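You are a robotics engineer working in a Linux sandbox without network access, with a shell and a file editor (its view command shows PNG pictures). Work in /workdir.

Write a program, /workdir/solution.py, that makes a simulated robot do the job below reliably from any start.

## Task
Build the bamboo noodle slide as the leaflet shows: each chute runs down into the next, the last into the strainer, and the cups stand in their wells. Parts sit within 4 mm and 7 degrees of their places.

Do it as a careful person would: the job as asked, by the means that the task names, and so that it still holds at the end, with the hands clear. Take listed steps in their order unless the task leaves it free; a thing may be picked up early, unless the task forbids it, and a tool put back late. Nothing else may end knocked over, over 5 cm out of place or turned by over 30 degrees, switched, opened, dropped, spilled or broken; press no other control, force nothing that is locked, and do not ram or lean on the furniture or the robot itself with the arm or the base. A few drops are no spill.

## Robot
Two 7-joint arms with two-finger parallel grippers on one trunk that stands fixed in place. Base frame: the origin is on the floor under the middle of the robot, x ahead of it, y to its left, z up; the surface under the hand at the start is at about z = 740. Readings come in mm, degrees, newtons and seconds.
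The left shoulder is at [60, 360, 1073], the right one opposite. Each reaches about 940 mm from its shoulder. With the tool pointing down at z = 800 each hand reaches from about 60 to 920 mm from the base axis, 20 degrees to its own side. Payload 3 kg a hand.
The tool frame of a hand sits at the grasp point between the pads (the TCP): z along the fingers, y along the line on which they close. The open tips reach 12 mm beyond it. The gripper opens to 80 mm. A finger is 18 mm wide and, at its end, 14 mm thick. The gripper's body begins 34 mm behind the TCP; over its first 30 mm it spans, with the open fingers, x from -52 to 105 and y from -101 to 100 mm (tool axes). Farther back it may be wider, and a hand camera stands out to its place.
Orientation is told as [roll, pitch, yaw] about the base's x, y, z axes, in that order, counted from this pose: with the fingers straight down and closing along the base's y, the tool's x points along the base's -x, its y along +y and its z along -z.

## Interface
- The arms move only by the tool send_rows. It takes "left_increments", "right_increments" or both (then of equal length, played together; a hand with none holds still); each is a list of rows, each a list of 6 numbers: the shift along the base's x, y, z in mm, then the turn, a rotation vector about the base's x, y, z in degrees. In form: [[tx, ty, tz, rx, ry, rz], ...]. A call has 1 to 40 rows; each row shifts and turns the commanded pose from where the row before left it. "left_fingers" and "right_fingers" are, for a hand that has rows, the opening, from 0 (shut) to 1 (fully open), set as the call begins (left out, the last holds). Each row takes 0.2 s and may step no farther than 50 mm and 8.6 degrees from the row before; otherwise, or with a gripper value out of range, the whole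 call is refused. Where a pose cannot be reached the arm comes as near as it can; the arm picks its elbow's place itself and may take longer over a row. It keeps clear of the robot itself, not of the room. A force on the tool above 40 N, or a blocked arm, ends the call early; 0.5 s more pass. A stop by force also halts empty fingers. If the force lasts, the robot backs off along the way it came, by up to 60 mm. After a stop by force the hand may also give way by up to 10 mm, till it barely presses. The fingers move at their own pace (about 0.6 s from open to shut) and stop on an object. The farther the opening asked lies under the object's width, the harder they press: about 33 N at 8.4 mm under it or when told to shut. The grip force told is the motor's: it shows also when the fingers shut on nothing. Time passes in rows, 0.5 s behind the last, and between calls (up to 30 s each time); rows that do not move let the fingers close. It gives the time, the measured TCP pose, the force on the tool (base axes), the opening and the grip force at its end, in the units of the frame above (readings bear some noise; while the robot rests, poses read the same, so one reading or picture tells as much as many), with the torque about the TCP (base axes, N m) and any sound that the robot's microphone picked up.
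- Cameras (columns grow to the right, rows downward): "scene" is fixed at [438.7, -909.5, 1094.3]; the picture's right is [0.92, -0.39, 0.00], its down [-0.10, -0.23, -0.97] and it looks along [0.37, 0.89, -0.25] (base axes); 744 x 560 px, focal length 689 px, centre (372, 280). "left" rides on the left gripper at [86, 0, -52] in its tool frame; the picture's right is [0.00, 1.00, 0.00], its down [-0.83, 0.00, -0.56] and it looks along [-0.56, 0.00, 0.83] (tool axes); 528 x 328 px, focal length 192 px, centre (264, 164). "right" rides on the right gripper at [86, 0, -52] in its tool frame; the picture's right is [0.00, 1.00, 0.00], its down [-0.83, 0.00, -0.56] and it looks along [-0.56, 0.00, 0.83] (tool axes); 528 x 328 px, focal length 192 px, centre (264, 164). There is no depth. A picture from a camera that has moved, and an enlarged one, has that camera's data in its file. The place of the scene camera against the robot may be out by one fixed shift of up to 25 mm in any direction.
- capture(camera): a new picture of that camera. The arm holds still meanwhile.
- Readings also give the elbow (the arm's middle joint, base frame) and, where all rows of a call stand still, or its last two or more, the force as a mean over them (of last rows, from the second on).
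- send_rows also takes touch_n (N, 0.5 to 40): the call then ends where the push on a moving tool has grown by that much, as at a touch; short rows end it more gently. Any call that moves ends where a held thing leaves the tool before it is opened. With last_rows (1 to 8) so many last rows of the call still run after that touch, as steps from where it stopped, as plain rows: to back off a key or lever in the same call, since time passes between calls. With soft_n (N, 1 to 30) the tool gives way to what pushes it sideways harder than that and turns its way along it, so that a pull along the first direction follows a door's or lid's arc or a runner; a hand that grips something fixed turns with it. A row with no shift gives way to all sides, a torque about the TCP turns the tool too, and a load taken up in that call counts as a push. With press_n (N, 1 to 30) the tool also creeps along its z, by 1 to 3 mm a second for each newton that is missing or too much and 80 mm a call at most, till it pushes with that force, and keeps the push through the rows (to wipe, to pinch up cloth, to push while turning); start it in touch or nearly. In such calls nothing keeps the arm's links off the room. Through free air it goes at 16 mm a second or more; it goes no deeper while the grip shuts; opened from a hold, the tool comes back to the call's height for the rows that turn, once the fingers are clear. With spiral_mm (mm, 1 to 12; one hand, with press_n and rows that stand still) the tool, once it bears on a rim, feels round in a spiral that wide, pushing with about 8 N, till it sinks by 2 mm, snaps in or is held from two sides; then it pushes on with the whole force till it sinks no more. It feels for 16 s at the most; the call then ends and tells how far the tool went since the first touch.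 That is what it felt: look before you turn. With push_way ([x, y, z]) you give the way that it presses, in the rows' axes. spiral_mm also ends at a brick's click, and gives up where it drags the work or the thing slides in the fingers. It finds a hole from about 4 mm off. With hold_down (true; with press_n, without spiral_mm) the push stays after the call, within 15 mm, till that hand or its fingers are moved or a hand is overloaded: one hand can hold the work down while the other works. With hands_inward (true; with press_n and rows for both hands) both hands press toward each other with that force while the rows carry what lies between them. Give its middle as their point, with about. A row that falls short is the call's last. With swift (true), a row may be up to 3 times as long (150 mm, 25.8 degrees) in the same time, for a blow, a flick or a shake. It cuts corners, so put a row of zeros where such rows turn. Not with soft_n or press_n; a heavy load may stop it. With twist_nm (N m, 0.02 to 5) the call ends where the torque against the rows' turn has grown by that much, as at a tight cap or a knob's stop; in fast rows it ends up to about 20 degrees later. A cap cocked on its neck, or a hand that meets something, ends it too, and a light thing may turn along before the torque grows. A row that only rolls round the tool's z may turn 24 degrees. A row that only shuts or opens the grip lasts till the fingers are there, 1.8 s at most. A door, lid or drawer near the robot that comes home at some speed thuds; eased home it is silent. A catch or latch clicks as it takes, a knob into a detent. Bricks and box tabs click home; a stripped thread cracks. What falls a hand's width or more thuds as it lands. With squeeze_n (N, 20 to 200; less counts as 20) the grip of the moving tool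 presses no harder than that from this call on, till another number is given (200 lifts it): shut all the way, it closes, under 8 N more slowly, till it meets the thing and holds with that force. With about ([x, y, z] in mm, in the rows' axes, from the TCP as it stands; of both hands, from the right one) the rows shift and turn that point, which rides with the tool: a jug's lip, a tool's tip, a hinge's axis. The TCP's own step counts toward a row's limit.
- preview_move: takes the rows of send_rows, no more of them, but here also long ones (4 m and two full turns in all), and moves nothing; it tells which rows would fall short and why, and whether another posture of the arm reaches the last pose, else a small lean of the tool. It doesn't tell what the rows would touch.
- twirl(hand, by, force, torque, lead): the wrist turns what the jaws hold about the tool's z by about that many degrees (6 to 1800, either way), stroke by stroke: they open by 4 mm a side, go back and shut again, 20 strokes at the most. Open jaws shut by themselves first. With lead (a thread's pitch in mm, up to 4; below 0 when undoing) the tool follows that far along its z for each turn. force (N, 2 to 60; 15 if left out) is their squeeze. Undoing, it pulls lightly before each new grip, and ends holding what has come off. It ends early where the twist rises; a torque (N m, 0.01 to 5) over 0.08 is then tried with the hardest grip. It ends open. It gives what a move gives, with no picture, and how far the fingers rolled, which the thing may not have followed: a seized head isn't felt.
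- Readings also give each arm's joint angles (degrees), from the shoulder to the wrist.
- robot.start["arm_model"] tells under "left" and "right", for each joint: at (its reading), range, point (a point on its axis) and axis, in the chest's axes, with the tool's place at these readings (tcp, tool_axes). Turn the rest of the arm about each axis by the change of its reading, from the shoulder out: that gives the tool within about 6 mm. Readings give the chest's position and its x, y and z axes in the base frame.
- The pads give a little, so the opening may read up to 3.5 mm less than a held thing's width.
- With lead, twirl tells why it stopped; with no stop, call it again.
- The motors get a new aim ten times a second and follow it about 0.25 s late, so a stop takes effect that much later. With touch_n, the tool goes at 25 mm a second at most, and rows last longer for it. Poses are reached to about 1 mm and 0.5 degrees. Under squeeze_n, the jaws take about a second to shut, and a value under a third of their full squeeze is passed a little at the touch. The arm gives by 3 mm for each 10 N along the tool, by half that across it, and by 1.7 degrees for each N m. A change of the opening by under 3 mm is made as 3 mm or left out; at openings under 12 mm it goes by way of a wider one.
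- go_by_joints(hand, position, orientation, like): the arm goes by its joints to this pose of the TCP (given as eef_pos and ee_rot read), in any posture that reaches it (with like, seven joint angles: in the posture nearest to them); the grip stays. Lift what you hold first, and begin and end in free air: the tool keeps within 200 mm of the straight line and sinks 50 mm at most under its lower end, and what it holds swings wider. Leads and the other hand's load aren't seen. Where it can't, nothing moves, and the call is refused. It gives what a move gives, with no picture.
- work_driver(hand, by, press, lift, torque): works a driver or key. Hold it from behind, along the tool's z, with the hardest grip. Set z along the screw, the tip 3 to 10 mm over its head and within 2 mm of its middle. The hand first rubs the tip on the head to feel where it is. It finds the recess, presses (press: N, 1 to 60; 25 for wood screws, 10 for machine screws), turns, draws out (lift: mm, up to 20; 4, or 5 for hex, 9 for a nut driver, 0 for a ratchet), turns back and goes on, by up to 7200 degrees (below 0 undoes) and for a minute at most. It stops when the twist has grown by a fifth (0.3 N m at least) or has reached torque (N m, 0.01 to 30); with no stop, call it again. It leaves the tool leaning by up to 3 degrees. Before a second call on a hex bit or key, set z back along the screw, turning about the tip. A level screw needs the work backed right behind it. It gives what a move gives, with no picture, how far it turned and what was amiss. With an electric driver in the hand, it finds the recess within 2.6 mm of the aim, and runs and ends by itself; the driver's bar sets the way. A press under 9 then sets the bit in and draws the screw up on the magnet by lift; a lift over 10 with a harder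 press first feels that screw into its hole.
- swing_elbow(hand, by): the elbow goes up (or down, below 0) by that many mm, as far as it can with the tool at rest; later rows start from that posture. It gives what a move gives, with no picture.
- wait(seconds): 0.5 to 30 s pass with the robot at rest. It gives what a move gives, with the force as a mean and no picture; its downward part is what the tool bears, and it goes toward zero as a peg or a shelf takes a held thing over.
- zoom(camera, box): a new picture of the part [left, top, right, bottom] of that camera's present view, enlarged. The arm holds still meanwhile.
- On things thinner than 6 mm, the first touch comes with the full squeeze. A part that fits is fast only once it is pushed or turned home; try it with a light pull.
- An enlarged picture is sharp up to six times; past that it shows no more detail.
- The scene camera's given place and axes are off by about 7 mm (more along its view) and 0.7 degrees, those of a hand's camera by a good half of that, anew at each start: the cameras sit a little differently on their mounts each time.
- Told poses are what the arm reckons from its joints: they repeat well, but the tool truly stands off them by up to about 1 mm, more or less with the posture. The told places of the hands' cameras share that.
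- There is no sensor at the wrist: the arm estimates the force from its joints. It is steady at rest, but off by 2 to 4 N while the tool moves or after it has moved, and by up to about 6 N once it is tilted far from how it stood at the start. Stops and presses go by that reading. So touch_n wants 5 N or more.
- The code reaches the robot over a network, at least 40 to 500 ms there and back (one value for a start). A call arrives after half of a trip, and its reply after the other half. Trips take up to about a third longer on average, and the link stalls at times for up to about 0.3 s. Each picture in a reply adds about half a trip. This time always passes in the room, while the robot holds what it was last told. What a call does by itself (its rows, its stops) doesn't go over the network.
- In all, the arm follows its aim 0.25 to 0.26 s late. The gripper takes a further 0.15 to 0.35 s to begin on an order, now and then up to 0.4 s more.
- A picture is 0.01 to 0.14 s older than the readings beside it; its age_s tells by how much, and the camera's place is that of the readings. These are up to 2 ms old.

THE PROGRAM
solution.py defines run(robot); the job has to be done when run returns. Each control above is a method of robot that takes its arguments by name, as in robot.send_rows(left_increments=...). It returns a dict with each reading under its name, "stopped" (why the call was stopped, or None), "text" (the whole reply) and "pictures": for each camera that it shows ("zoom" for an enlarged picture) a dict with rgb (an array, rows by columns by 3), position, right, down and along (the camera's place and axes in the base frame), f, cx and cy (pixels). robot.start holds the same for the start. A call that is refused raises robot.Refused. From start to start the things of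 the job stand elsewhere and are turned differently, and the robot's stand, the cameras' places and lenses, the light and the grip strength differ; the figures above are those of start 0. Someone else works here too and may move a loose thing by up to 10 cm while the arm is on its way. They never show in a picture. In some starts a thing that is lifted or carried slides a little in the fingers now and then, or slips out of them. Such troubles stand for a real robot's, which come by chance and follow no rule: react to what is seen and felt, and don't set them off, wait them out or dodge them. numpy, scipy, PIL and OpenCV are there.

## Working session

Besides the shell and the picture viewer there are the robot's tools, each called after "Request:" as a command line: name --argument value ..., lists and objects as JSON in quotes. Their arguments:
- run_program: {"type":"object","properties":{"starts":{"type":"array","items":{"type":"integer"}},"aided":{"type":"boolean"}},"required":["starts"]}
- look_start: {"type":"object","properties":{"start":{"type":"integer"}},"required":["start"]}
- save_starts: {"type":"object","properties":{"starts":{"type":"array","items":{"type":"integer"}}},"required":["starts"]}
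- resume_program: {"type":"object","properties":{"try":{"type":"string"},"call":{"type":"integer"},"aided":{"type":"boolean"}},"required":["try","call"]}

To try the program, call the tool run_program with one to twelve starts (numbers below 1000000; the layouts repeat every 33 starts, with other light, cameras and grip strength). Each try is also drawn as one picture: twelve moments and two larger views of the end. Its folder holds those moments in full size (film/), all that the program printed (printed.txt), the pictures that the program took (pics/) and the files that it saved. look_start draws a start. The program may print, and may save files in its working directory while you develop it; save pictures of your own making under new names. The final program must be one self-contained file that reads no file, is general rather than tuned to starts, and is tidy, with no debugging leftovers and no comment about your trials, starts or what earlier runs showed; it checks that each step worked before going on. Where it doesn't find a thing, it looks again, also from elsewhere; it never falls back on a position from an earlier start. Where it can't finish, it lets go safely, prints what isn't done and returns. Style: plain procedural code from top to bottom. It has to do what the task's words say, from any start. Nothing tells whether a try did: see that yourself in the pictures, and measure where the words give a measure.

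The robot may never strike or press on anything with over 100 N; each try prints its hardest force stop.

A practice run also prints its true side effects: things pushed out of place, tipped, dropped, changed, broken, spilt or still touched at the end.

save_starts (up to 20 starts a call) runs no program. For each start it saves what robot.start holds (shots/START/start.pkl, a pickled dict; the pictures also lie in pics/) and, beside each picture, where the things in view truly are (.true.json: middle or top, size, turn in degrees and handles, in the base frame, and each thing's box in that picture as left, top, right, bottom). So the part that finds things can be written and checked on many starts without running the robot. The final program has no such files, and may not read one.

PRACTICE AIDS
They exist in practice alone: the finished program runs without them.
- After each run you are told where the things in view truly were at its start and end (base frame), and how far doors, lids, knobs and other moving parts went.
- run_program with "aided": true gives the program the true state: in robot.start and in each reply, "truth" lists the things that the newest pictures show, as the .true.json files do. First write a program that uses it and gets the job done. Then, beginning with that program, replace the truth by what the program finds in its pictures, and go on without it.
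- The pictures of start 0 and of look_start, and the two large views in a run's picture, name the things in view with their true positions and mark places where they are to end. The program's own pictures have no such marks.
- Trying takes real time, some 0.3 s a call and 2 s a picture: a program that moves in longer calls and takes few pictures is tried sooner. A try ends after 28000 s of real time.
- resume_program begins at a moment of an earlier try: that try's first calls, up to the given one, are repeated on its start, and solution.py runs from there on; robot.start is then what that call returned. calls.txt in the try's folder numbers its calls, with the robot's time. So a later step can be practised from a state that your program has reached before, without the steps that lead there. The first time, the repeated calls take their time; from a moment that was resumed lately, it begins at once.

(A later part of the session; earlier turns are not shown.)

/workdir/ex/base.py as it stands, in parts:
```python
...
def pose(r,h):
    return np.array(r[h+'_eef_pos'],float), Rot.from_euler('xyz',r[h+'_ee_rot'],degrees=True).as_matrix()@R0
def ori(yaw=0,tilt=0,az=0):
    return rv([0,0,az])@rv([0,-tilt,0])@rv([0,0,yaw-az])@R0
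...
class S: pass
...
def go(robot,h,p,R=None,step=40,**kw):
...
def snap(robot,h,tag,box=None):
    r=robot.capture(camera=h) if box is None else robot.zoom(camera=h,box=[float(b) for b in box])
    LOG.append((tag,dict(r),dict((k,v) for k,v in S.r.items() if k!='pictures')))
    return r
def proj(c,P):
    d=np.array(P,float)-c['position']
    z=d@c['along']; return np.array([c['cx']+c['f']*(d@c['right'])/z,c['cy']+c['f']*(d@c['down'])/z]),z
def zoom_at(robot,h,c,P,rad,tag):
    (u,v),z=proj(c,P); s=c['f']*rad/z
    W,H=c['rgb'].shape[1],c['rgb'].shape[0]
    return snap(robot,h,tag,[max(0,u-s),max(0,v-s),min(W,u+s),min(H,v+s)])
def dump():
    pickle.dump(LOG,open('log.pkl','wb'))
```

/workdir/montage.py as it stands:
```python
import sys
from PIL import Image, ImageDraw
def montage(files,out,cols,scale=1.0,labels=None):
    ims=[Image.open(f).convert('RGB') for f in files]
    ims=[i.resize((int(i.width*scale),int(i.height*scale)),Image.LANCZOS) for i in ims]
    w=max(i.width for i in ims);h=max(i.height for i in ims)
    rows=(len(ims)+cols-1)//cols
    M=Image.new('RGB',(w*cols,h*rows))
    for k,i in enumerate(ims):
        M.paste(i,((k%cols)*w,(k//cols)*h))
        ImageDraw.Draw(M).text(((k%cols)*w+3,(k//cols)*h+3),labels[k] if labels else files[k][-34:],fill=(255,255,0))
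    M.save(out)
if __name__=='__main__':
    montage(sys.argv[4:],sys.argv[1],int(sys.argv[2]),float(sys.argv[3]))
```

View /tmp/m.png

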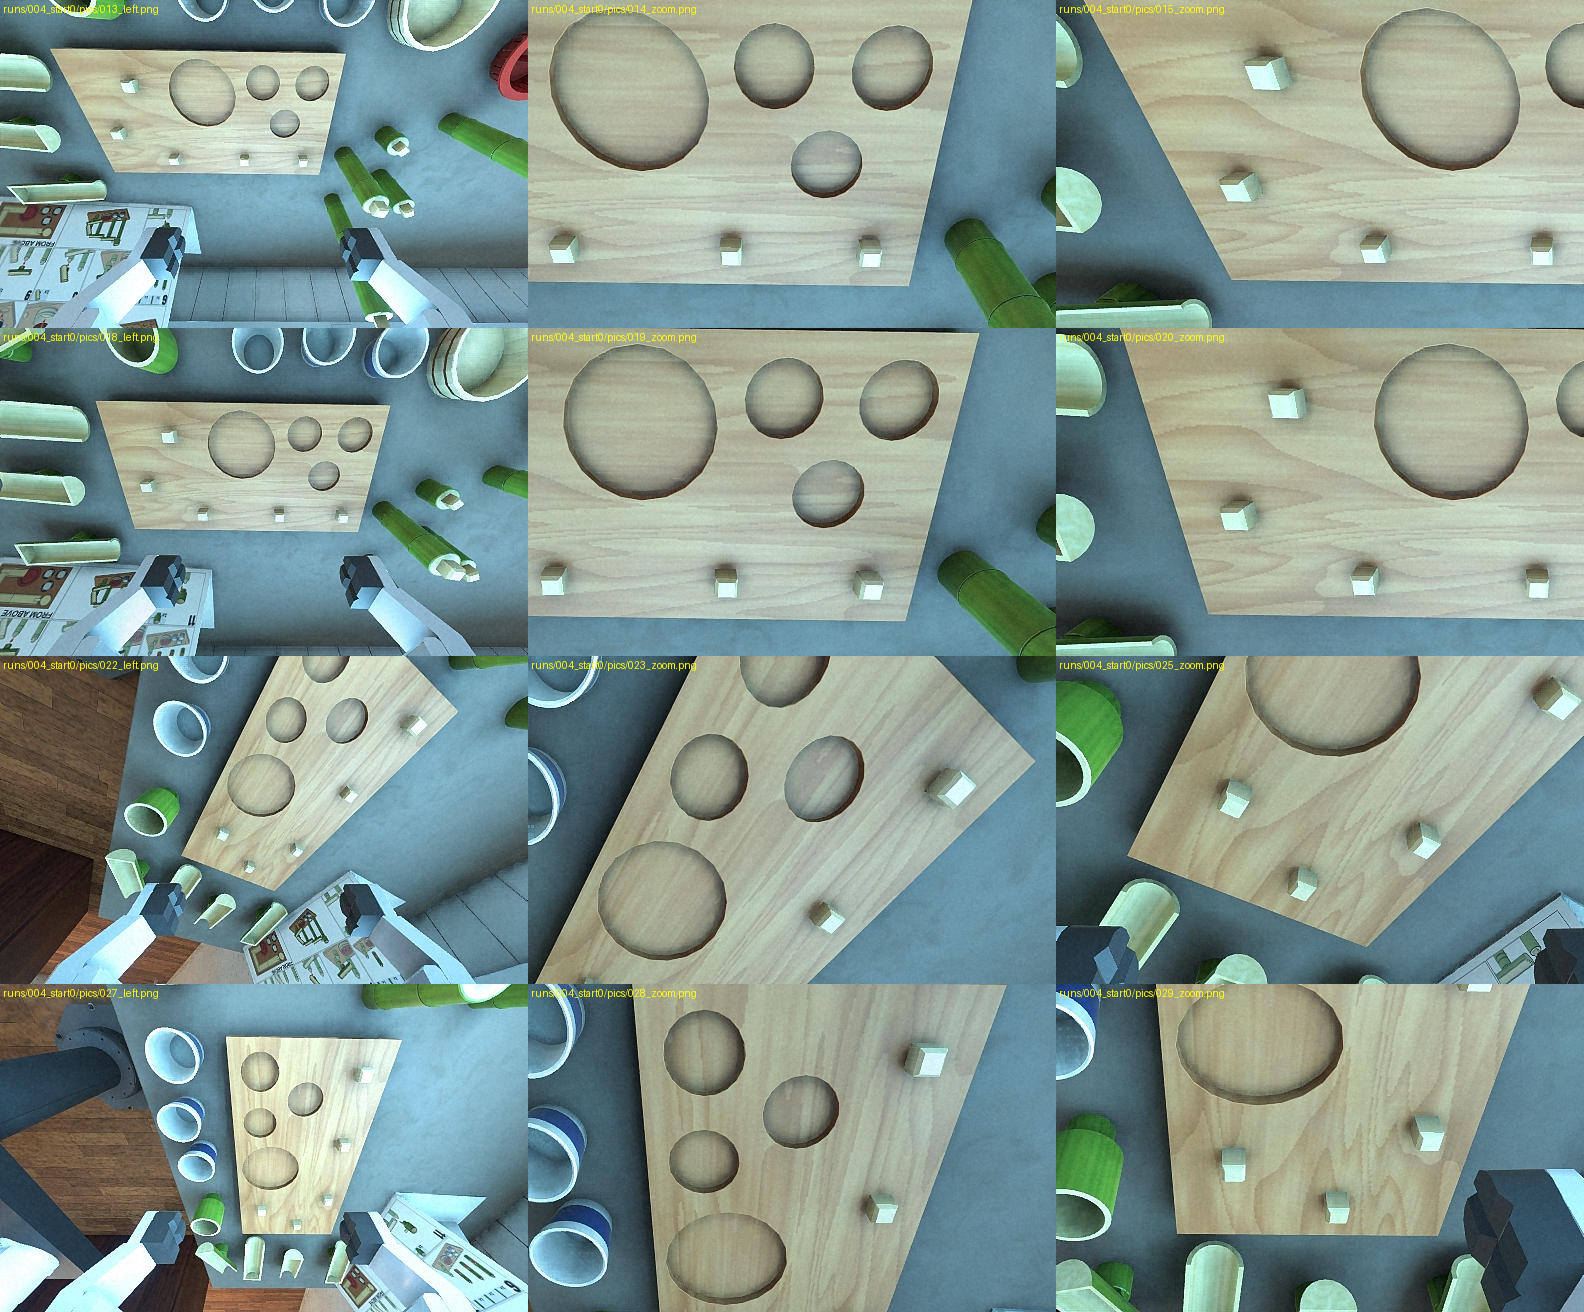

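```bash
cd /workdir; cat > ex/e2.py <<'E'
def views(robot,h,poses,targets):
    for p,R in poses:
        go(robot,h,p,R)
        c=snap(robot,h,'full')['pictures'][h]
        for n,P,rad in targets:
            (u,v),z=proj(c,P)
            if 30<u<500 and 20<v<300 and z>0: zoom_at(robot,h,c,P,rad,n)
def fingers(robot,h,v,**kw):
    r=robot.send_rows(**{h+'_increments':[[0]*6]*4,h+'_fingers':v},**kw); S.r=r
    print(h,'fingers',v,r[h+'_opening'],r[h+'_grasp_force'],r[h+'_force'],r['time'])
def run(robot):
    S.r=robot.start
    sc=robot.start['pictures']['scene']
    TL=[('tub',[604,257,762],60),('strainer',[664,415,765],60),('cup',[604,148,764],42),('post1',[783,271,769],40)]
    views(robot,'left',[([600,220,950],ori()),([640,380,980],ori()),([500,300,900],ori(0,20)),([690,270,980],ori(0,0))],TL)
    TR=[('chuteA',[591,-306,765],65),('chuteB',[677,-309,765],65),('spout',[593,-137,773],48)]
    views(robot,'right',[([640,-300,950],ori()),([500,-250,880],ori(0,25)),([620,-200,920],ori(80,0)),([620,-380,900],ori(90,20,90)),([640,-140,900],ori(0,0))],TR)
    # chute underside
    go(robot,'right',[677,-309,880],ori(85))
    fingers(robot,'right',0.8)
    go(robot,'right',[677,-309,776],step=20)
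    snap(robot,'right','chute_pre')
    fingers(robot,'right',0)
    snap(robot,'right','chute_held')
    zoom_at(robot,'scene',sc,[677,-309,776],80,'chute_held')
    go(robot,'right',[677,-309,950],step=20)
    snap(robot,'right','chute_held')
    zoom_at(robot,'scene',sc,[677,-309,950],80,'chute_held')
    go(robot,'right',[600,-450,1050],ori(0))
    zoom_at(robot,'scene',sc,[600,-450,1050],70,'chute_held')
    go(robot,'right',[600,-450,1050],ori(-20))
    zoom_at(robot,'scene',sc,[600,-450,1050],70,'chute_held')
    zoom_at(robot,'scene',sc,[600,-450,1100],150,'hand')
    go(robot,'right',[600,-500,1080],ori(0,80,-110))
    zoom_at(robot,'scene',sc,[600,-500,1080],50,'chute_under')
    go(robot,'right',[600,-500,1080],ori(0,60,-110))
    zoom_at(robot,'scene',sc,[600,-500,1080],50,'chute_under')
    go(robot,'right',[677,-309,950],ori(85))
    go(robot,'right',[677,-309,777],step=20)
    fingers(robot,'right',0.8)
    go(robot,'right',[677,-309,950])
    go(robot,'right',[400,-500,1000],ori())
    # post underside
    go(robot,'left',[759,371,1000],ori(38))
    go(robot,'left',[759,371,900],step=20)
    snap(robot,'left','post_pre')
    fingers(robot,'left',0)
    snap(robot,'left','post_held')
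    go(robot,'left',[759,371,1050],step=20)
    snap(robot,'left','post_held')
    go(robot,'left',[600,100,1100],ori(0))
    go(robot,'left',[550,0,1100],ori(0,85,-95))
    p,R=pose(S.r,'left')
    zoom_at(robot,'scene',sc,p+R[:,2]*160,40,'post_under')
    go(robot,'left',[550,0,1100],ori(0,65,-95))
    p,R=pose(S.r,'left')
    zoom_at(robot,'scene',sc,p+R[:,2]*160,40,'post_under')
    snap(robot,'left','post_held')
    go(robot,'left',[600,100,1100],ori(0))
    go(robot,'left',[759,371,1050],ori(38))
    go(robot,'left',[759,371,901],step=20)
    fingers(robot,'left',1)
    go(robot,'left',[759,371,1050])
    dump()
E
cat ex/base.py ex/e2.py > solution.py
```

```text
(no output)
```

Request:
run_program --starts '[0]'

```text
start 0: the program ran to its end; ended at 117 s after 89 calls; force stops 0; side effects: none; picture: runs/005_start0/film.png
truly, at the start (base frame, mm): noodle slide board middle [754.0, -25.0, 759.0], turned -91.0 degrees; shortest bamboo post middle [783.0, 271.0, 769.0], turned -129.0 degrees; short bamboo post middle [873.0, 291.0, 790.0], turned -63.0 degrees; medium bamboo post middle [823.0, 208.0, 812.0], turned -98.0 degrees; tall bamboo post middle [759.0, 371.0, 833.0], turned -52.0 degrees; tallest bamboo post middle [938.0, 209.0, 855.0], turned -72.0 degrees; bamboo chute middle [591.0, -306.0, 765.0], turned -74.0 degrees; bamboo chute middle [677.0, -309.0, 765.0], turned 85.0 degrees; bamboo chute middle [768.0, -337.0, 765.0], turned -91.0 degrees; bamboo chute middle [887.0, -327.0, 765.0], turned 88.0 degrees; bamboo water spout middle [593.0, -137.0, 773.0], turned -108.0 degrees; wooden tub middle [604.0, 257.0, 762.0], turned -86.0 degrees; red strainer middle [664.0, 415.0, 765.0], turned -91.0 degrees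; dipping cup middle [604.0, 148.0, 764.0], turned -95.0 degrees; dipping cup middle [591.0, 70.0, 764.0], turned -92.0 degrees; dipping cup middle [599.0, -4.0, 764.0], turned -93.0 degrees
truly, at the end (base frame, mm): noodle slide board middle [754.0, -25.0, 759.0], turned -91.0 degrees; shortest bamboo post middle [783.0, 271.0, 769.0], turned -129.0 degrees; short bamboo post middle [873.0, 291.0, 790.0], turned -63.0 degrees; medium bamboo post middle [823.0, 208.0, 812.0], turned -98.0 degrees; tall bamboo post middle [759.0, 371.0, 833.0], turned -52.0 degrees; tallest bamboo post middle [938.0, 209.0, 855.0], turned -72.0 degrees; bamboo chute middle [591.0, -306.0, 765.0], turned -74.0 degrees; bamboo chute middle [678.0, -310.0, 765.0], turned 85.0 degrees; bamboo chute middle [768.0, -337.0, 765.0], turned -91.0 degrees; bamboo chute middle [887.0, -327.0, 765.0], turned 88.0 degrees; bamboo water spout middle [593.0, -137.0, 773.0], turned -108.0 degrees; wooden tub middle [604.0, 257.0, 762.0], turned -86.0 degrees; red strainer middle [664.0, 415.0, 765.0], turned -91.0 degrees; dipping cup middle [604.0, 148.0, 764.0], turned -95.0 degrees; dipping cup middle [591.0, 70.0, 764.0], turned -92.0 degrees; dipping cup middle [599.0, -4.0, 764.0], turned -93.0 degrees
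1.   0.9 -1.4] [-0.2  0.2 -0.3] None [-20.3, 1.5, 11.1, 120.1, -0.5, 58.5, 11.3] F [0.9, 1.4, 1.6] t 63.3 []
right go [ 600 -500 1080] err [0.3 0.4 1.2] [ 0.3 -0.1  0.2] None [-5.2, 21.6, 13.7, 105.2, -68.4, 107.8, 23.3] F [0.9, -4.2, 2.5] t 67.8 []
right go [ 600 -500 1080] err [-0.1  0.2 -0.2] [ 0.1  0.2 -0. ] None [-10.7, 14.6, 15.0, 107.0, -55.5, 94.1, 19.4] F [-1.1, -3.3, 0.0] t 69.9 []
right go [ 677 -309  950] err [-1.2 -0.4 -0.7] [-0.  -0.4 -0.3] None [-25.2, 22.9, 32.2, 110.7, -15.7, 50.4, -69.7] F [0.6, -0.6, 1.3] t 74.3 []
right go [ 677 -309  777] err [-0.5 -1.  -0.4] [0.  0.1 0. ] None [-17.8, 41.5, 22.3, 109.5, -26.9, 34.0, -62.6] F [0.6, -0.5, 1.7] t 77.0 []
right fingers 0.8 64.0 0.1 [0.4, -0.5, 2.0] 79.1
right go [ 677 -309  950] err [-0.2  0.3  0.3] [0. 0. 0.] None [-24.1, 22.7, 31.1, 110.3, -15.0, 50.7, -70.1] F [0.2, -1.0, 2.5] t 81.0 []
right go [ 400 -500 1000] err [0.6 0.5 0.1] [ 0.2  0.1 -0.2] None [-41.5, -27.7, 19.7, 156.3, 11.9, 50.7, -31.4] F [0.4, 0.7, 1.1] t 84.5 []
left go [ 759  371 1000] err [ 0.2 -0.6 -0.2] [-0.3  0.3  0.1] None [-0.5, 30.5, -0.6, 85.8, 0.7, 64.0, 36.8] F [-0.4, -0.1, -0.9] t 86.5 []
left go [759 371 900] err [ 0.3 -0.1  0.5] [-0.  -0.1 -0.1] None [-0.4, 37.2, -0.7, 90.2, 0.9, 52.8, 36.5] F [-0.3, 1.9, -1.0] t 88.4 []
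left fingers 0 33.5 32.7 [-1.1, 1.4, -1.2] 91.3
left go [ 759  371 1050] err [0.1 0.3 0.3] [0. 0. 0.] None [-0.2, 28.3, -1.1, 81.7, 0.9, 70.1, 36.6] F [-1.3, 0.8, -2.6] t 94.3 []
left go [ 600  100 1100] err [ 0.2  0.2 -0.7] [ 0.2 -0.4  0.1] None [14.2, 7.8, 12.2, 104.6, -2.2, 67.5, 27.3] F [-0.7, 0.7, -2.9] t 97.3 []
left go [ 550    0 1100] err [-0.1  0.5  1.1] [-0.1 -0.2 -0.2] None [5.1, 8.8, 14.7, 123.5, 94.4, 74.6, -37.5] F [1.5, 0.8, -2.9] t 100.8 []
left go [ 550    0 1100] err [-0.2 -0.1 -0.7] [-0.1  0.1  0.1] None [8.4, 4.4, 15.3, 121.5, 77.7, 60.5, -23.4] F [-0.2, 1.1, -2.1] t 102.8 []
left go [ 600  100 1100] err [-0.1 -0.6  0.8] [-0.1 -0.1  0.3] None [13.9, 7.8, 12.5, 104.4, -1.8, 67.8, 27.3] F [-1.0, 0.9, -3.6] t 107.0 []
left go [ 759  371 1050] err [-0.1  0.8  0.3] [-0.1  0.1 -0.3] None [0.0, 28.3, -1.3, 81.9, 0.7, 69.9, 36.3] F [-0.5, 0.6, -2.6] t 109.7 []
left go [759 371 901] err [-0.2 -0.3 -0.7] [-0.1  0.1 -0.1] None [0.2, 37.1, -1.3, 90.4, 1.1, 52.7, 36.0] F [-0.5, 0.5, -1.9] t 112.3 []
left fingers 1 79.7 0.2 [-1.1, 0.6, -1.5] 114.8
left go [ 759  371 1050] err [ 0.1 -0.5  0.7] [ 0.1 -0.1 -0. ] None [0.4, 28.2, -1.7, 81.8, 1.0, 70.0, 36.2] F [-1.7, -0.1, -0.3] t 116.5 []
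```

```bash
cd /workdir; d=$(ls -d runs/*|tail -1); cat $d/printed.txt | cut -c1-200; cat > showlog.py <<'E'
import pickle,sys
from PIL import Image
from montage import montage
L=pickle.load(open(sys.argv[1]+'/log.pkl','rb'))
tags=sys.argv[5:]
fs=[];lb=[]
for i,e in enumerate(L):
    if any(e[0].startswith(t) for t in tags):
        for k,c in e[1]['pictures'].items():
            Image.fromarray(c['rgb']).save(f'/tmp/l{i}.png'); fs.append(f'/tmp/l{i}.png'); lb.append(f'{i} {e[0]}')
montage(fs,sys.argv[2],int(sys.argv[3]),float(sys.argv[4]),lb)
E
python3 showlog.py $d /tmp/m.png 3 0.8 chute_ post_ hand
```

```text
left go [600 220 950] err [-0.6  0.5 -0.1] [ 0.1  0.2 -0. ] None [8.4, 10.6, 6.2, 124.1, -1.6, 45.5, 15.6] F [-1.0, 0.4, -0.9] t 1.7 []
left go [640 380 980] err [ 0.2 -1.   0.1] [-0.1  0.  -0.1] None [-1.7, 11.4, -0.2, 117.9, 0.2, 50.7, -2.2] F [0.3, 0.2, -2.2] t 6.5 []
left go [500 300 900] err [-0.2  1.2  0. ] [ 0.  -0.2  0.1] None [-1.0, -1.6, 4.3, 159.2, -25.1, 2.5, 28.4] F [-0.7, 3.0, -1.0] t 11.3 []
left go [690 270 980] err [ 0.4 -0.5  0.9] [ 0.2  0.1 -0.1] None [3.3, 20.5, 5.4, 104.6, -2.5, 55.2, 9.7] F [-2.7, 0.1, -0.5] t 16.3 []
right go [ 640 -300  950] err [0.4 0.4 0.7] [0.  0.1 0. ] None [3.5, 14.5, 2.5, 118.4, -0.8, 47.3, 6.5] F [-1.3, -0.4, 2.1] t 20.7 []
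right go [ 500 -250  880] err [-0.5  0.5 -0.3] [ 0.1 -0.  -0.1] None [22.1, 6.0, -18.4, 149.4, -84.0, -0.2, 88.2] F [0.2, 0.3, 1.6] t 25.4 []
right go [ 620 -200  920] err [-0.7 -1.3  0.6] [ 0.1 -0.   0.4] None [-9.0, 18.7, 25.4, 119.7, -11.3, 43.8, -56.9] F [-1.4, -0.6, 1.6] t 31.2 []
right go [ 620 -380  900] err [0.6 1.4 0.2] [ 0.3 -0.1 -0.1] None [-38.7, 20.8, 33.2, 123.3, 13.4, 42.3, -107.0] F [-1.8, -0.3, 2.6] t 34.4 []
right go [ 640 -140  900] err [ 0.  -1.6 -0.8] [-0.1  0.6 -0.3] None [10.2, 25.2, 11.0, 111.1, -6.4, 44.9, 25.1] F [0.5, 0.3, 2.7] t 40.5 []
right go [ 677 -309  880] err [-1.   0.2  0.4] [0.5 0.1 0.4] None [-15.8, 28.1, 21.5, 111.9, -13.9, 42.5, -71.7] F [-0.7, 1.8, 1.8] t 46.1 []
right fingers 0.8 64.0 0.0 [-1.2, 1.4, 1.4] 48.2
right go [ 677 -309  776] err [ 0.3  0.  -0.2] [ 0.  -0.   0.1] None [-11.9, 40.4, 16.6, 109.4, -19.6, 33.3, -67.8] F [-1.4, 0.2, 2.1] t 50.3 []
right fingers 0 42.9 33.2 [-1.2, -0.2, 2.2] 52.9
right go [ 677 -309  950] err [-0.1 -0.5 -0.1] [0.  0.1 0. ] None [-16.8, 21.5, 23.1, 110.1, -10.6, 50.8, -73.5] F [0.8, 0.5, 1.8] t 56.7 []
right go [ 600 -450 1050] err [-0.2  0.   1.1] [-0.2 -0.3  0.2] None [-20.8, 0.9, 11.4, 120.5, -0.4, 58.2, -9.3] F [-0.1, 0.6, 2.7] t 61.3 []
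right go [ 600 -450 1050] err [ 1.   0.9 -1.4] [-0.2  0.2 -0.3] None [-20.3, 1.5, 11.1, 120.1, -0.5, 58.5, 11.3] F [0.9, 1.4, 1.6] t 63.3 []
right go [ 600 -500 1080] err [0.3 0.4 1.2] [ 0.3 -0.1  0.2] None [-5.2, 21.6, 13.7, 105.2, -68.4, 107.8, 23.3] F [0.9, -4.2, 2.5] t 67.8 []
right go [ 600 -500 1080] err [-0.1  0.2 -0.2] [ 0.1  0.2 -0. ] None [-10.7, 14.6, 15.0, 107.0, -55.5, 94.1, 19.4] F [-1.1, -3.3, 0.0] t 69.9 []
right go [ 677 -309  950] err [-1.2 -0.4 -0.7] [-0.  -0.4 -0.3] None [-25.2, 22.9, 32.2, 110.7, -15.7, 50.4, -69.7] F [0.6, -0.6, 1.3] t 74.3 []
right go [ 677 -309  777] err [-0.5 -1.  -0.4] [0.  0.1 0. ] None [-17.8, 41.5, 22.3, 109.5, -26.9, 34.0, -62.6] F [0.6, -0.5, 1.7] t 77.0 []
right fingers 0.8 64.0 0.1 [0.4, -0.5, 2.0] 79.1
right go [ 677 -309  950] err [-0.2  0.3  0.3] [0. 0. 0.] None [-24.1, 22.7, 31.1, 110.3, -15.0, 50.7, -70.1] F [0.2, -1.0, 2.5] t 81.0 []
right go [ 400 -500 1000] err [0.6 0.5 0.1] [ 0.2  0.1 -0.2] None [-41.5, -27.7, 19.7, 156.3, 11.9, 50.7, -31.4] F [0.4, 0.7, 1.1] t 84.5 []
left go [ 759  371 1000] err [ 0.2 -0.6 -0.2] [-0.3  0.3  0.1] None [-0.5, 30.5, -0.6, 85.8, 0.7, 64.0, 36.8] F [-0.4, -0.1, -0.9] t 86.5 []
left go [759 371 900] err [ 0.3 -0.1  0.5] [-0.  -0.1 -0.1] None [-0.4, 37.2, -0.7, 90.2, 0.9, 52.8, 36.5] F [-0.3, 1.9, -1.0] t 88.4 []
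left fingers 0 33.5 32.7 [-1.1, 1.4, -1.2] 91.3
left go [ 759  371 1050] err [0.1 0.3 0.3] [0. 0. 0.] None [-0.2, 28.3, -1.1, 81.7, 0.9, 70.1, 36.6] F [-1.3, 0.8, -2.6] t 94.3 []
left go [ 600  100 1100] err [ 0.2  0.2 -0.7] [ 0.2 -0.4  0.1] None [14.2, 7.8, 12.2, 104.6, -2.2, 67.5, 27.3] F [-0.7, 0.7, -2.9] t 97.3 []
left go [ 550    0 1100] err [-0.1  0.5  1.1] [-0.1 -0.2 -0.2] None [5.1, 8.8, 14.7, 123.5, 94.4, 74.6, -37.5] F [1.5, 0.8, -2.9] t 100.8 []
left go [ 550    0 1100] err [-0.2 -0.1 -0.7] [-0.1  0.1  0.1] None [8.4, 4.4, 15.3, 121.5, 77.7, 60.5, -23.4] F [-0.2, 1.1, -2.1] t 102.8 []
left go [ 600  100 1100] err [-0.1 -0.6  0.8] [-0.1 -0.1  0.3] None [13.9, 7.8, 12.5, 104.4, -1.8, 67.8, 27.3] F [-1.0, 0.9, -3.6] t 107.0 []
left go [ 759  371 1050] err [-0.1  0.8  0.3] [-0.1  0.1 -0.3] None [0.0, 28.3, -1.3, 81.9, 0.7, 69.9, 36.3] F [-0.5, 0.6, -2.6] t 109.7 []
left go [759 371 901] err [-0.2 -0.3 -0.7] [-0.1  0.1 -0.1] None [0.2, 37.1, -1.3, 90.4, 1.1, 52.7, 36.0] F [-0.5, 0.5, -1.9] t 112.3 []
left fingers 1 79.7 0.2 [-1.1, 0.6, -1.5] 114.8
left go [ 759  371 1050] err [ 0.1 -0.5  0.7] [ 0.1 -0.1 -0. ] None [0.4, 28.2, -1.7, 81.8, 1.0, 70.0, 36.2] F [-1.7, -0.1, -0.3] t 116.5 []
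```

View /tmp/m.png

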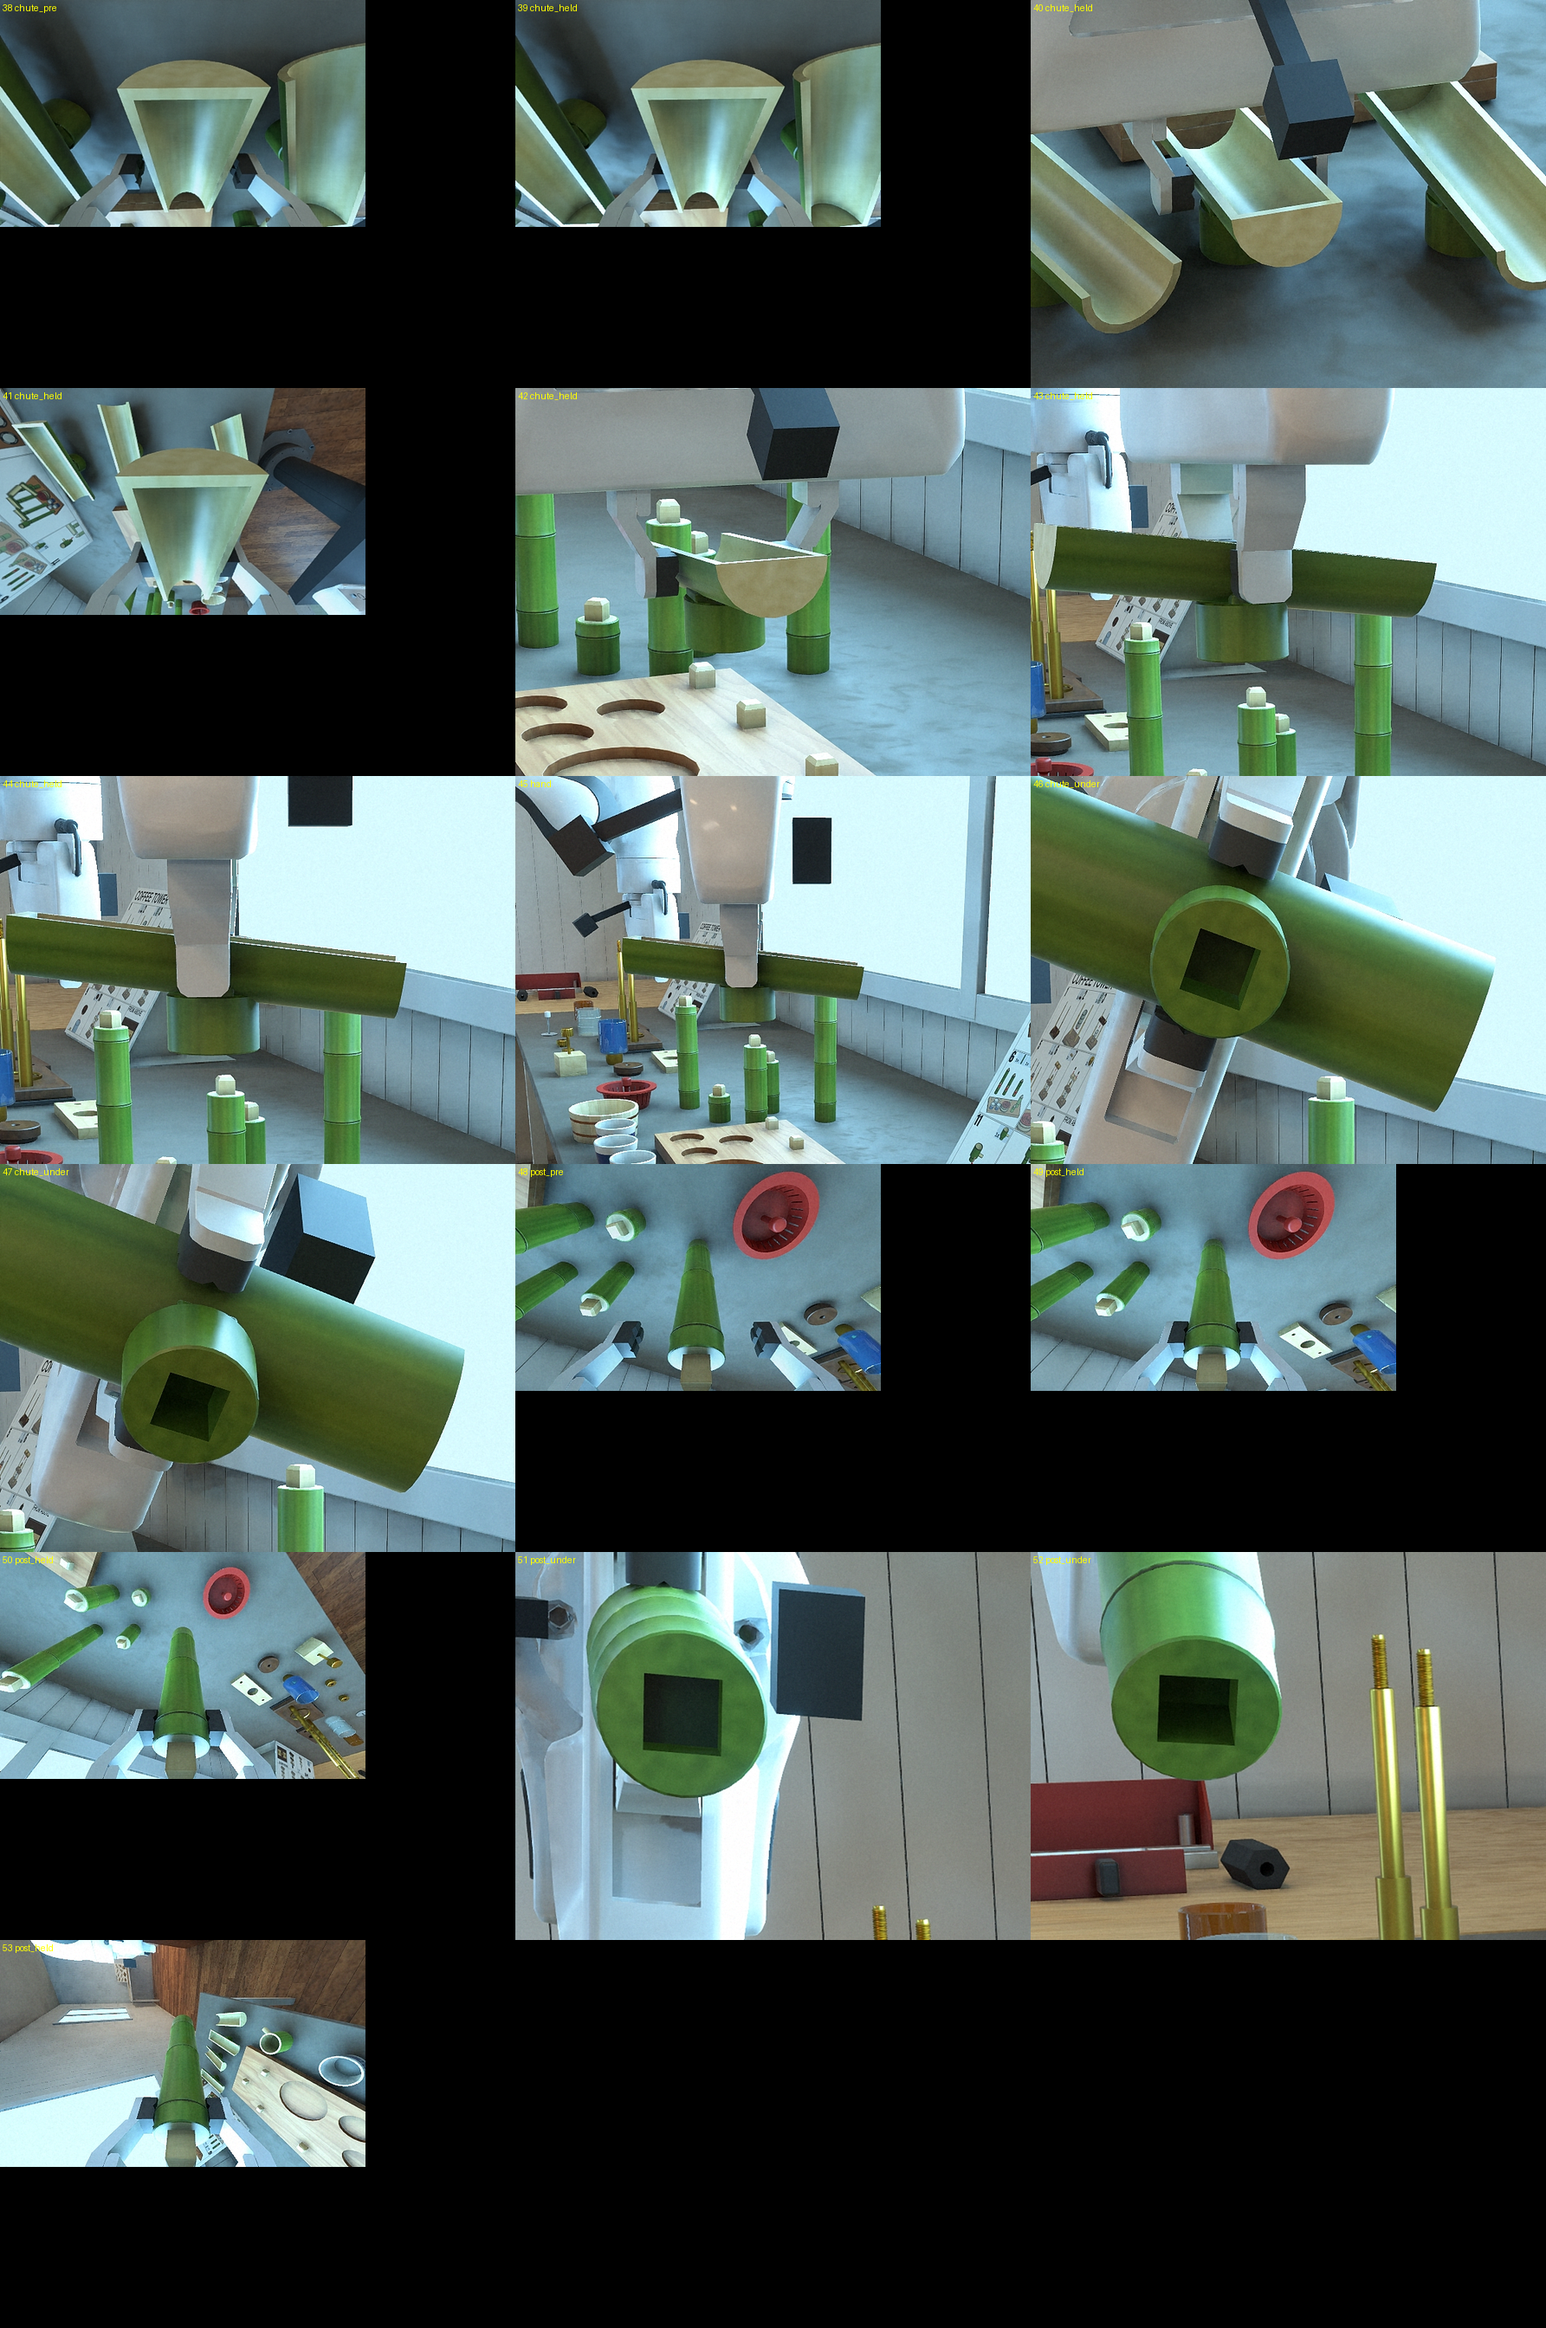

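```bash
cd /workdir; python3 showlog.py runs/005_start0 /tmp/m.png 4 0.8 tub strainer cup post1 spout chuteA
```

```text
(no output)
```

View /tmp/m.png

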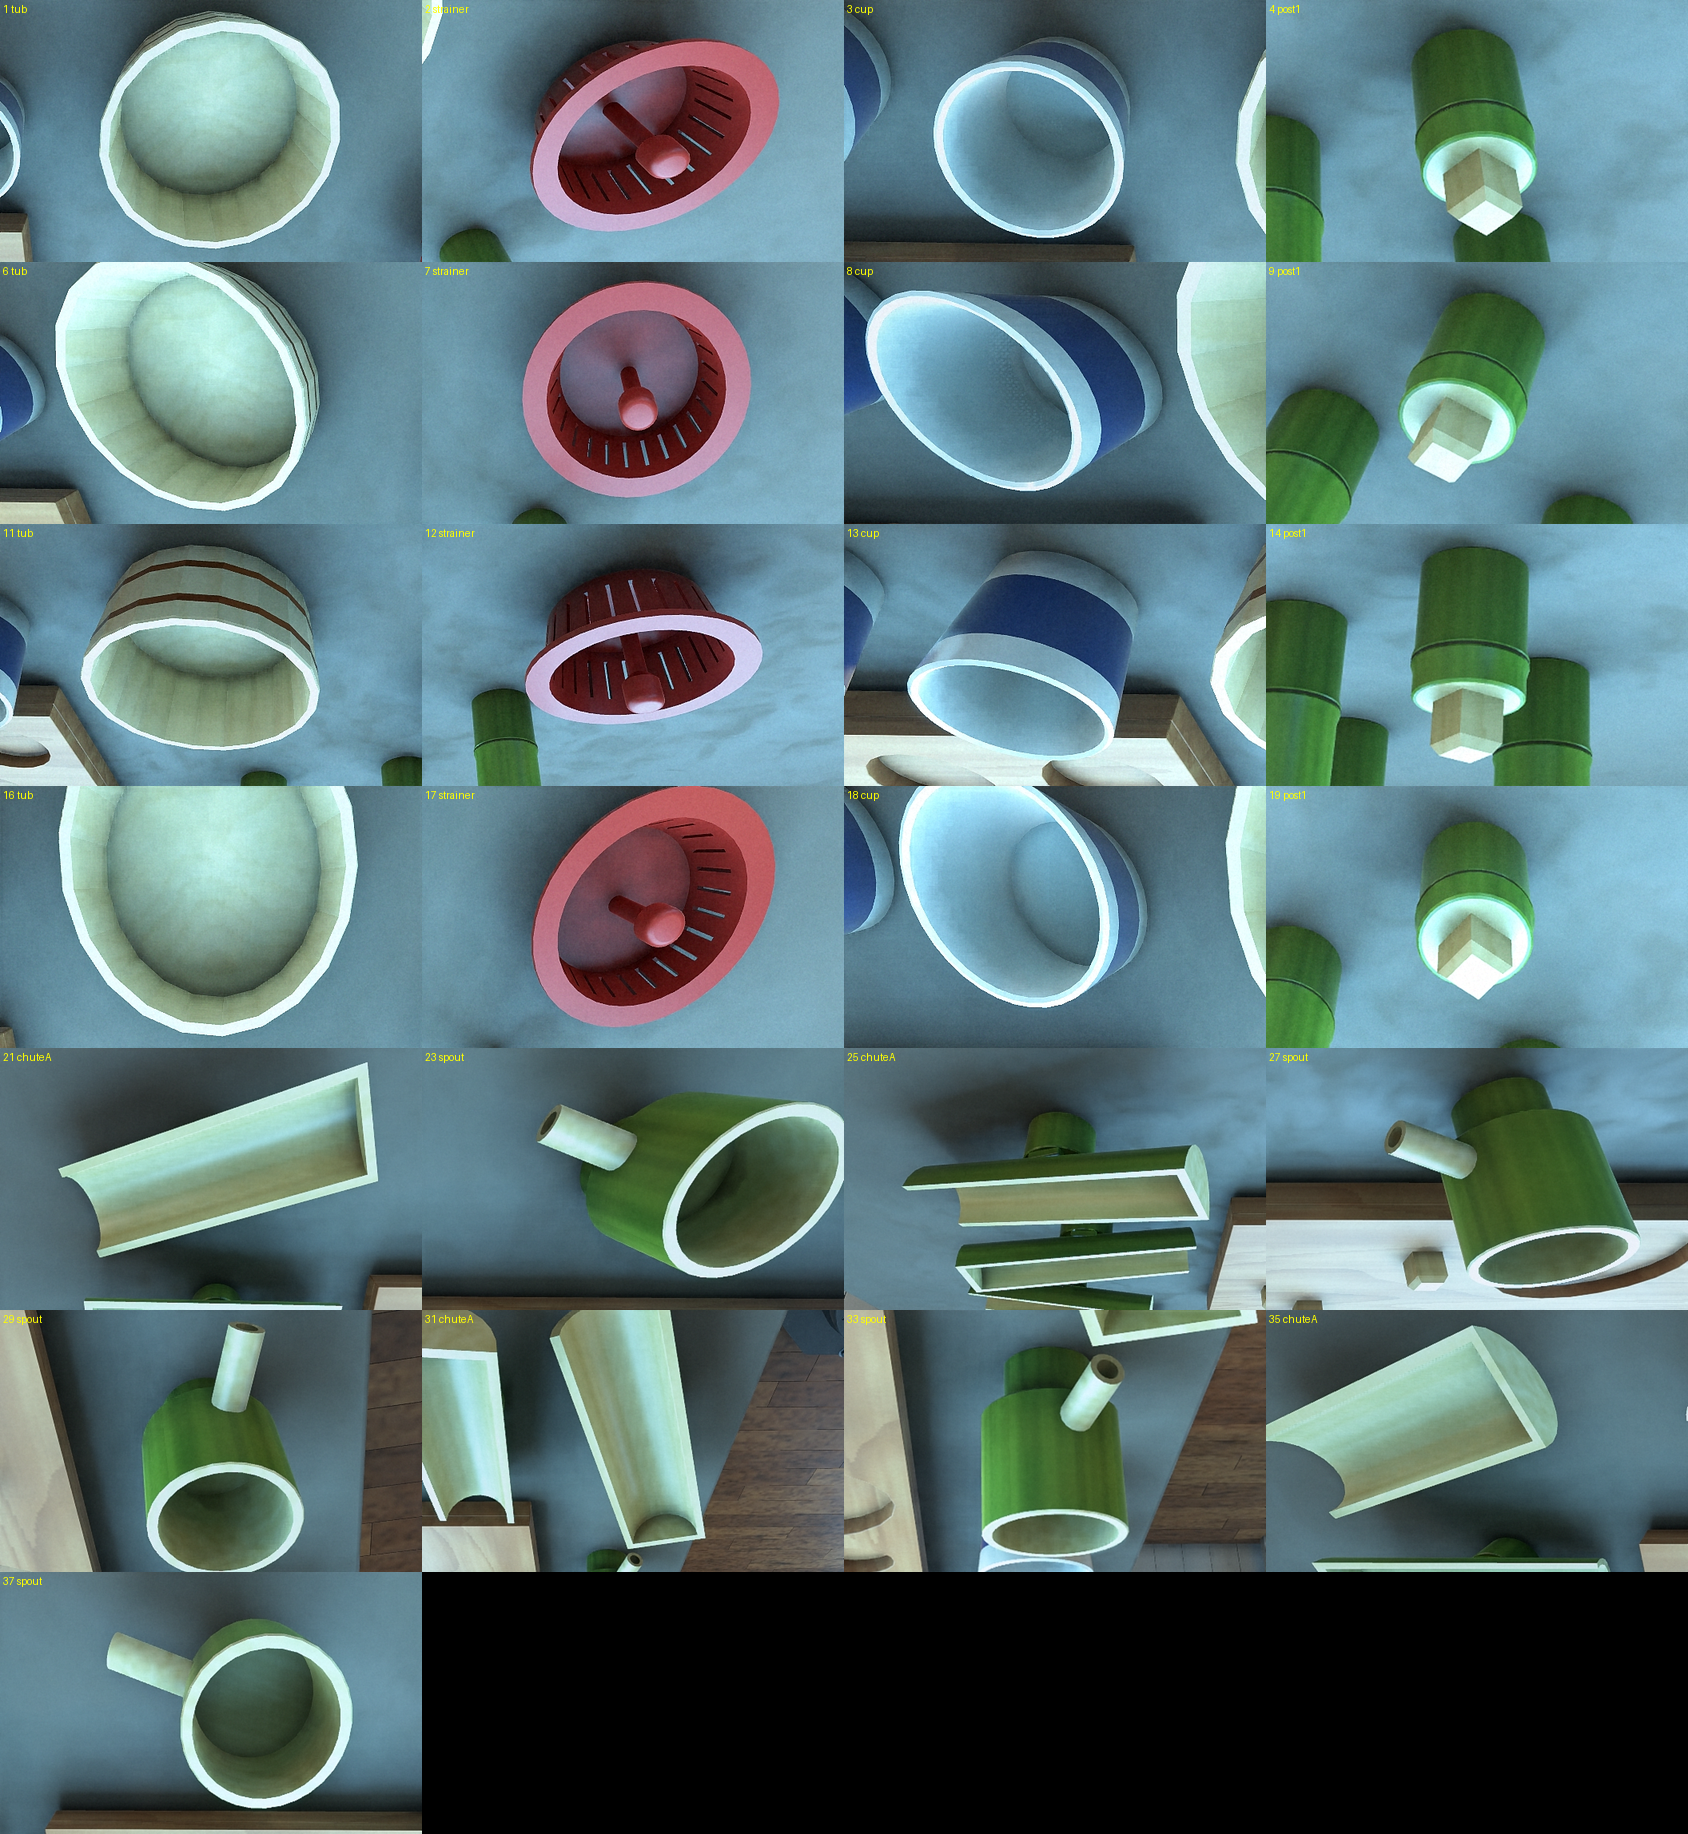

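```bash
cd /workdir; cat > tri.py <<'E'
import pickle,numpy as np
L=pickle.load(open('runs/004_start0/log.pkl','rb'))
def cam(e): return list(e[1]['pictures'].values())[0]
def bp(c,u,v,z):
    d=c['along']+c['right']*(u-c['cx'])/c['f']+c['down']*(v-c['cy'])/c['f']
    return c['position']+d*(z-c['position'][2])/d[2]
def tob(P):
    a=np.radians(-91); d=P[:2]-[754,-25]
    return np.round([d@[np.cos(a),np.sin(a)],d@[-np.sin(a),np.cos(a)]],1)
c=cam(L[5])
for n,u,v,z in [('c',96,73,760),('c',390,78,760),('c',359,204,760),('c',135,200,760),('p1',168,109,778),('p2',146,158,778),('p3',202,187,778),('p4',280,189,778),('p5',343,190,778),('tub',242,115,760),('w',305,105,760),('w',355,106,760),('w',324,147,760)]:
    print(n,tob(bp(c,u,v,z)))
E
python3 tri.py
```

```text
c [195.  -99.5]
c [-192.7  -99.5]
c [-194.8  101.1]
c [194.5  99.6]
p1 [100.  -57.5]
p2 [145.3  13. ]
p3 [68.7 60.8]
p4 [-53.8  62.3]
p5 [-153.1   62.4]
tub [  4.6 -48.2]
w [-83.8 -63.4]
w [-153.8  -63.2]
w [-119.1   -2.3]
```

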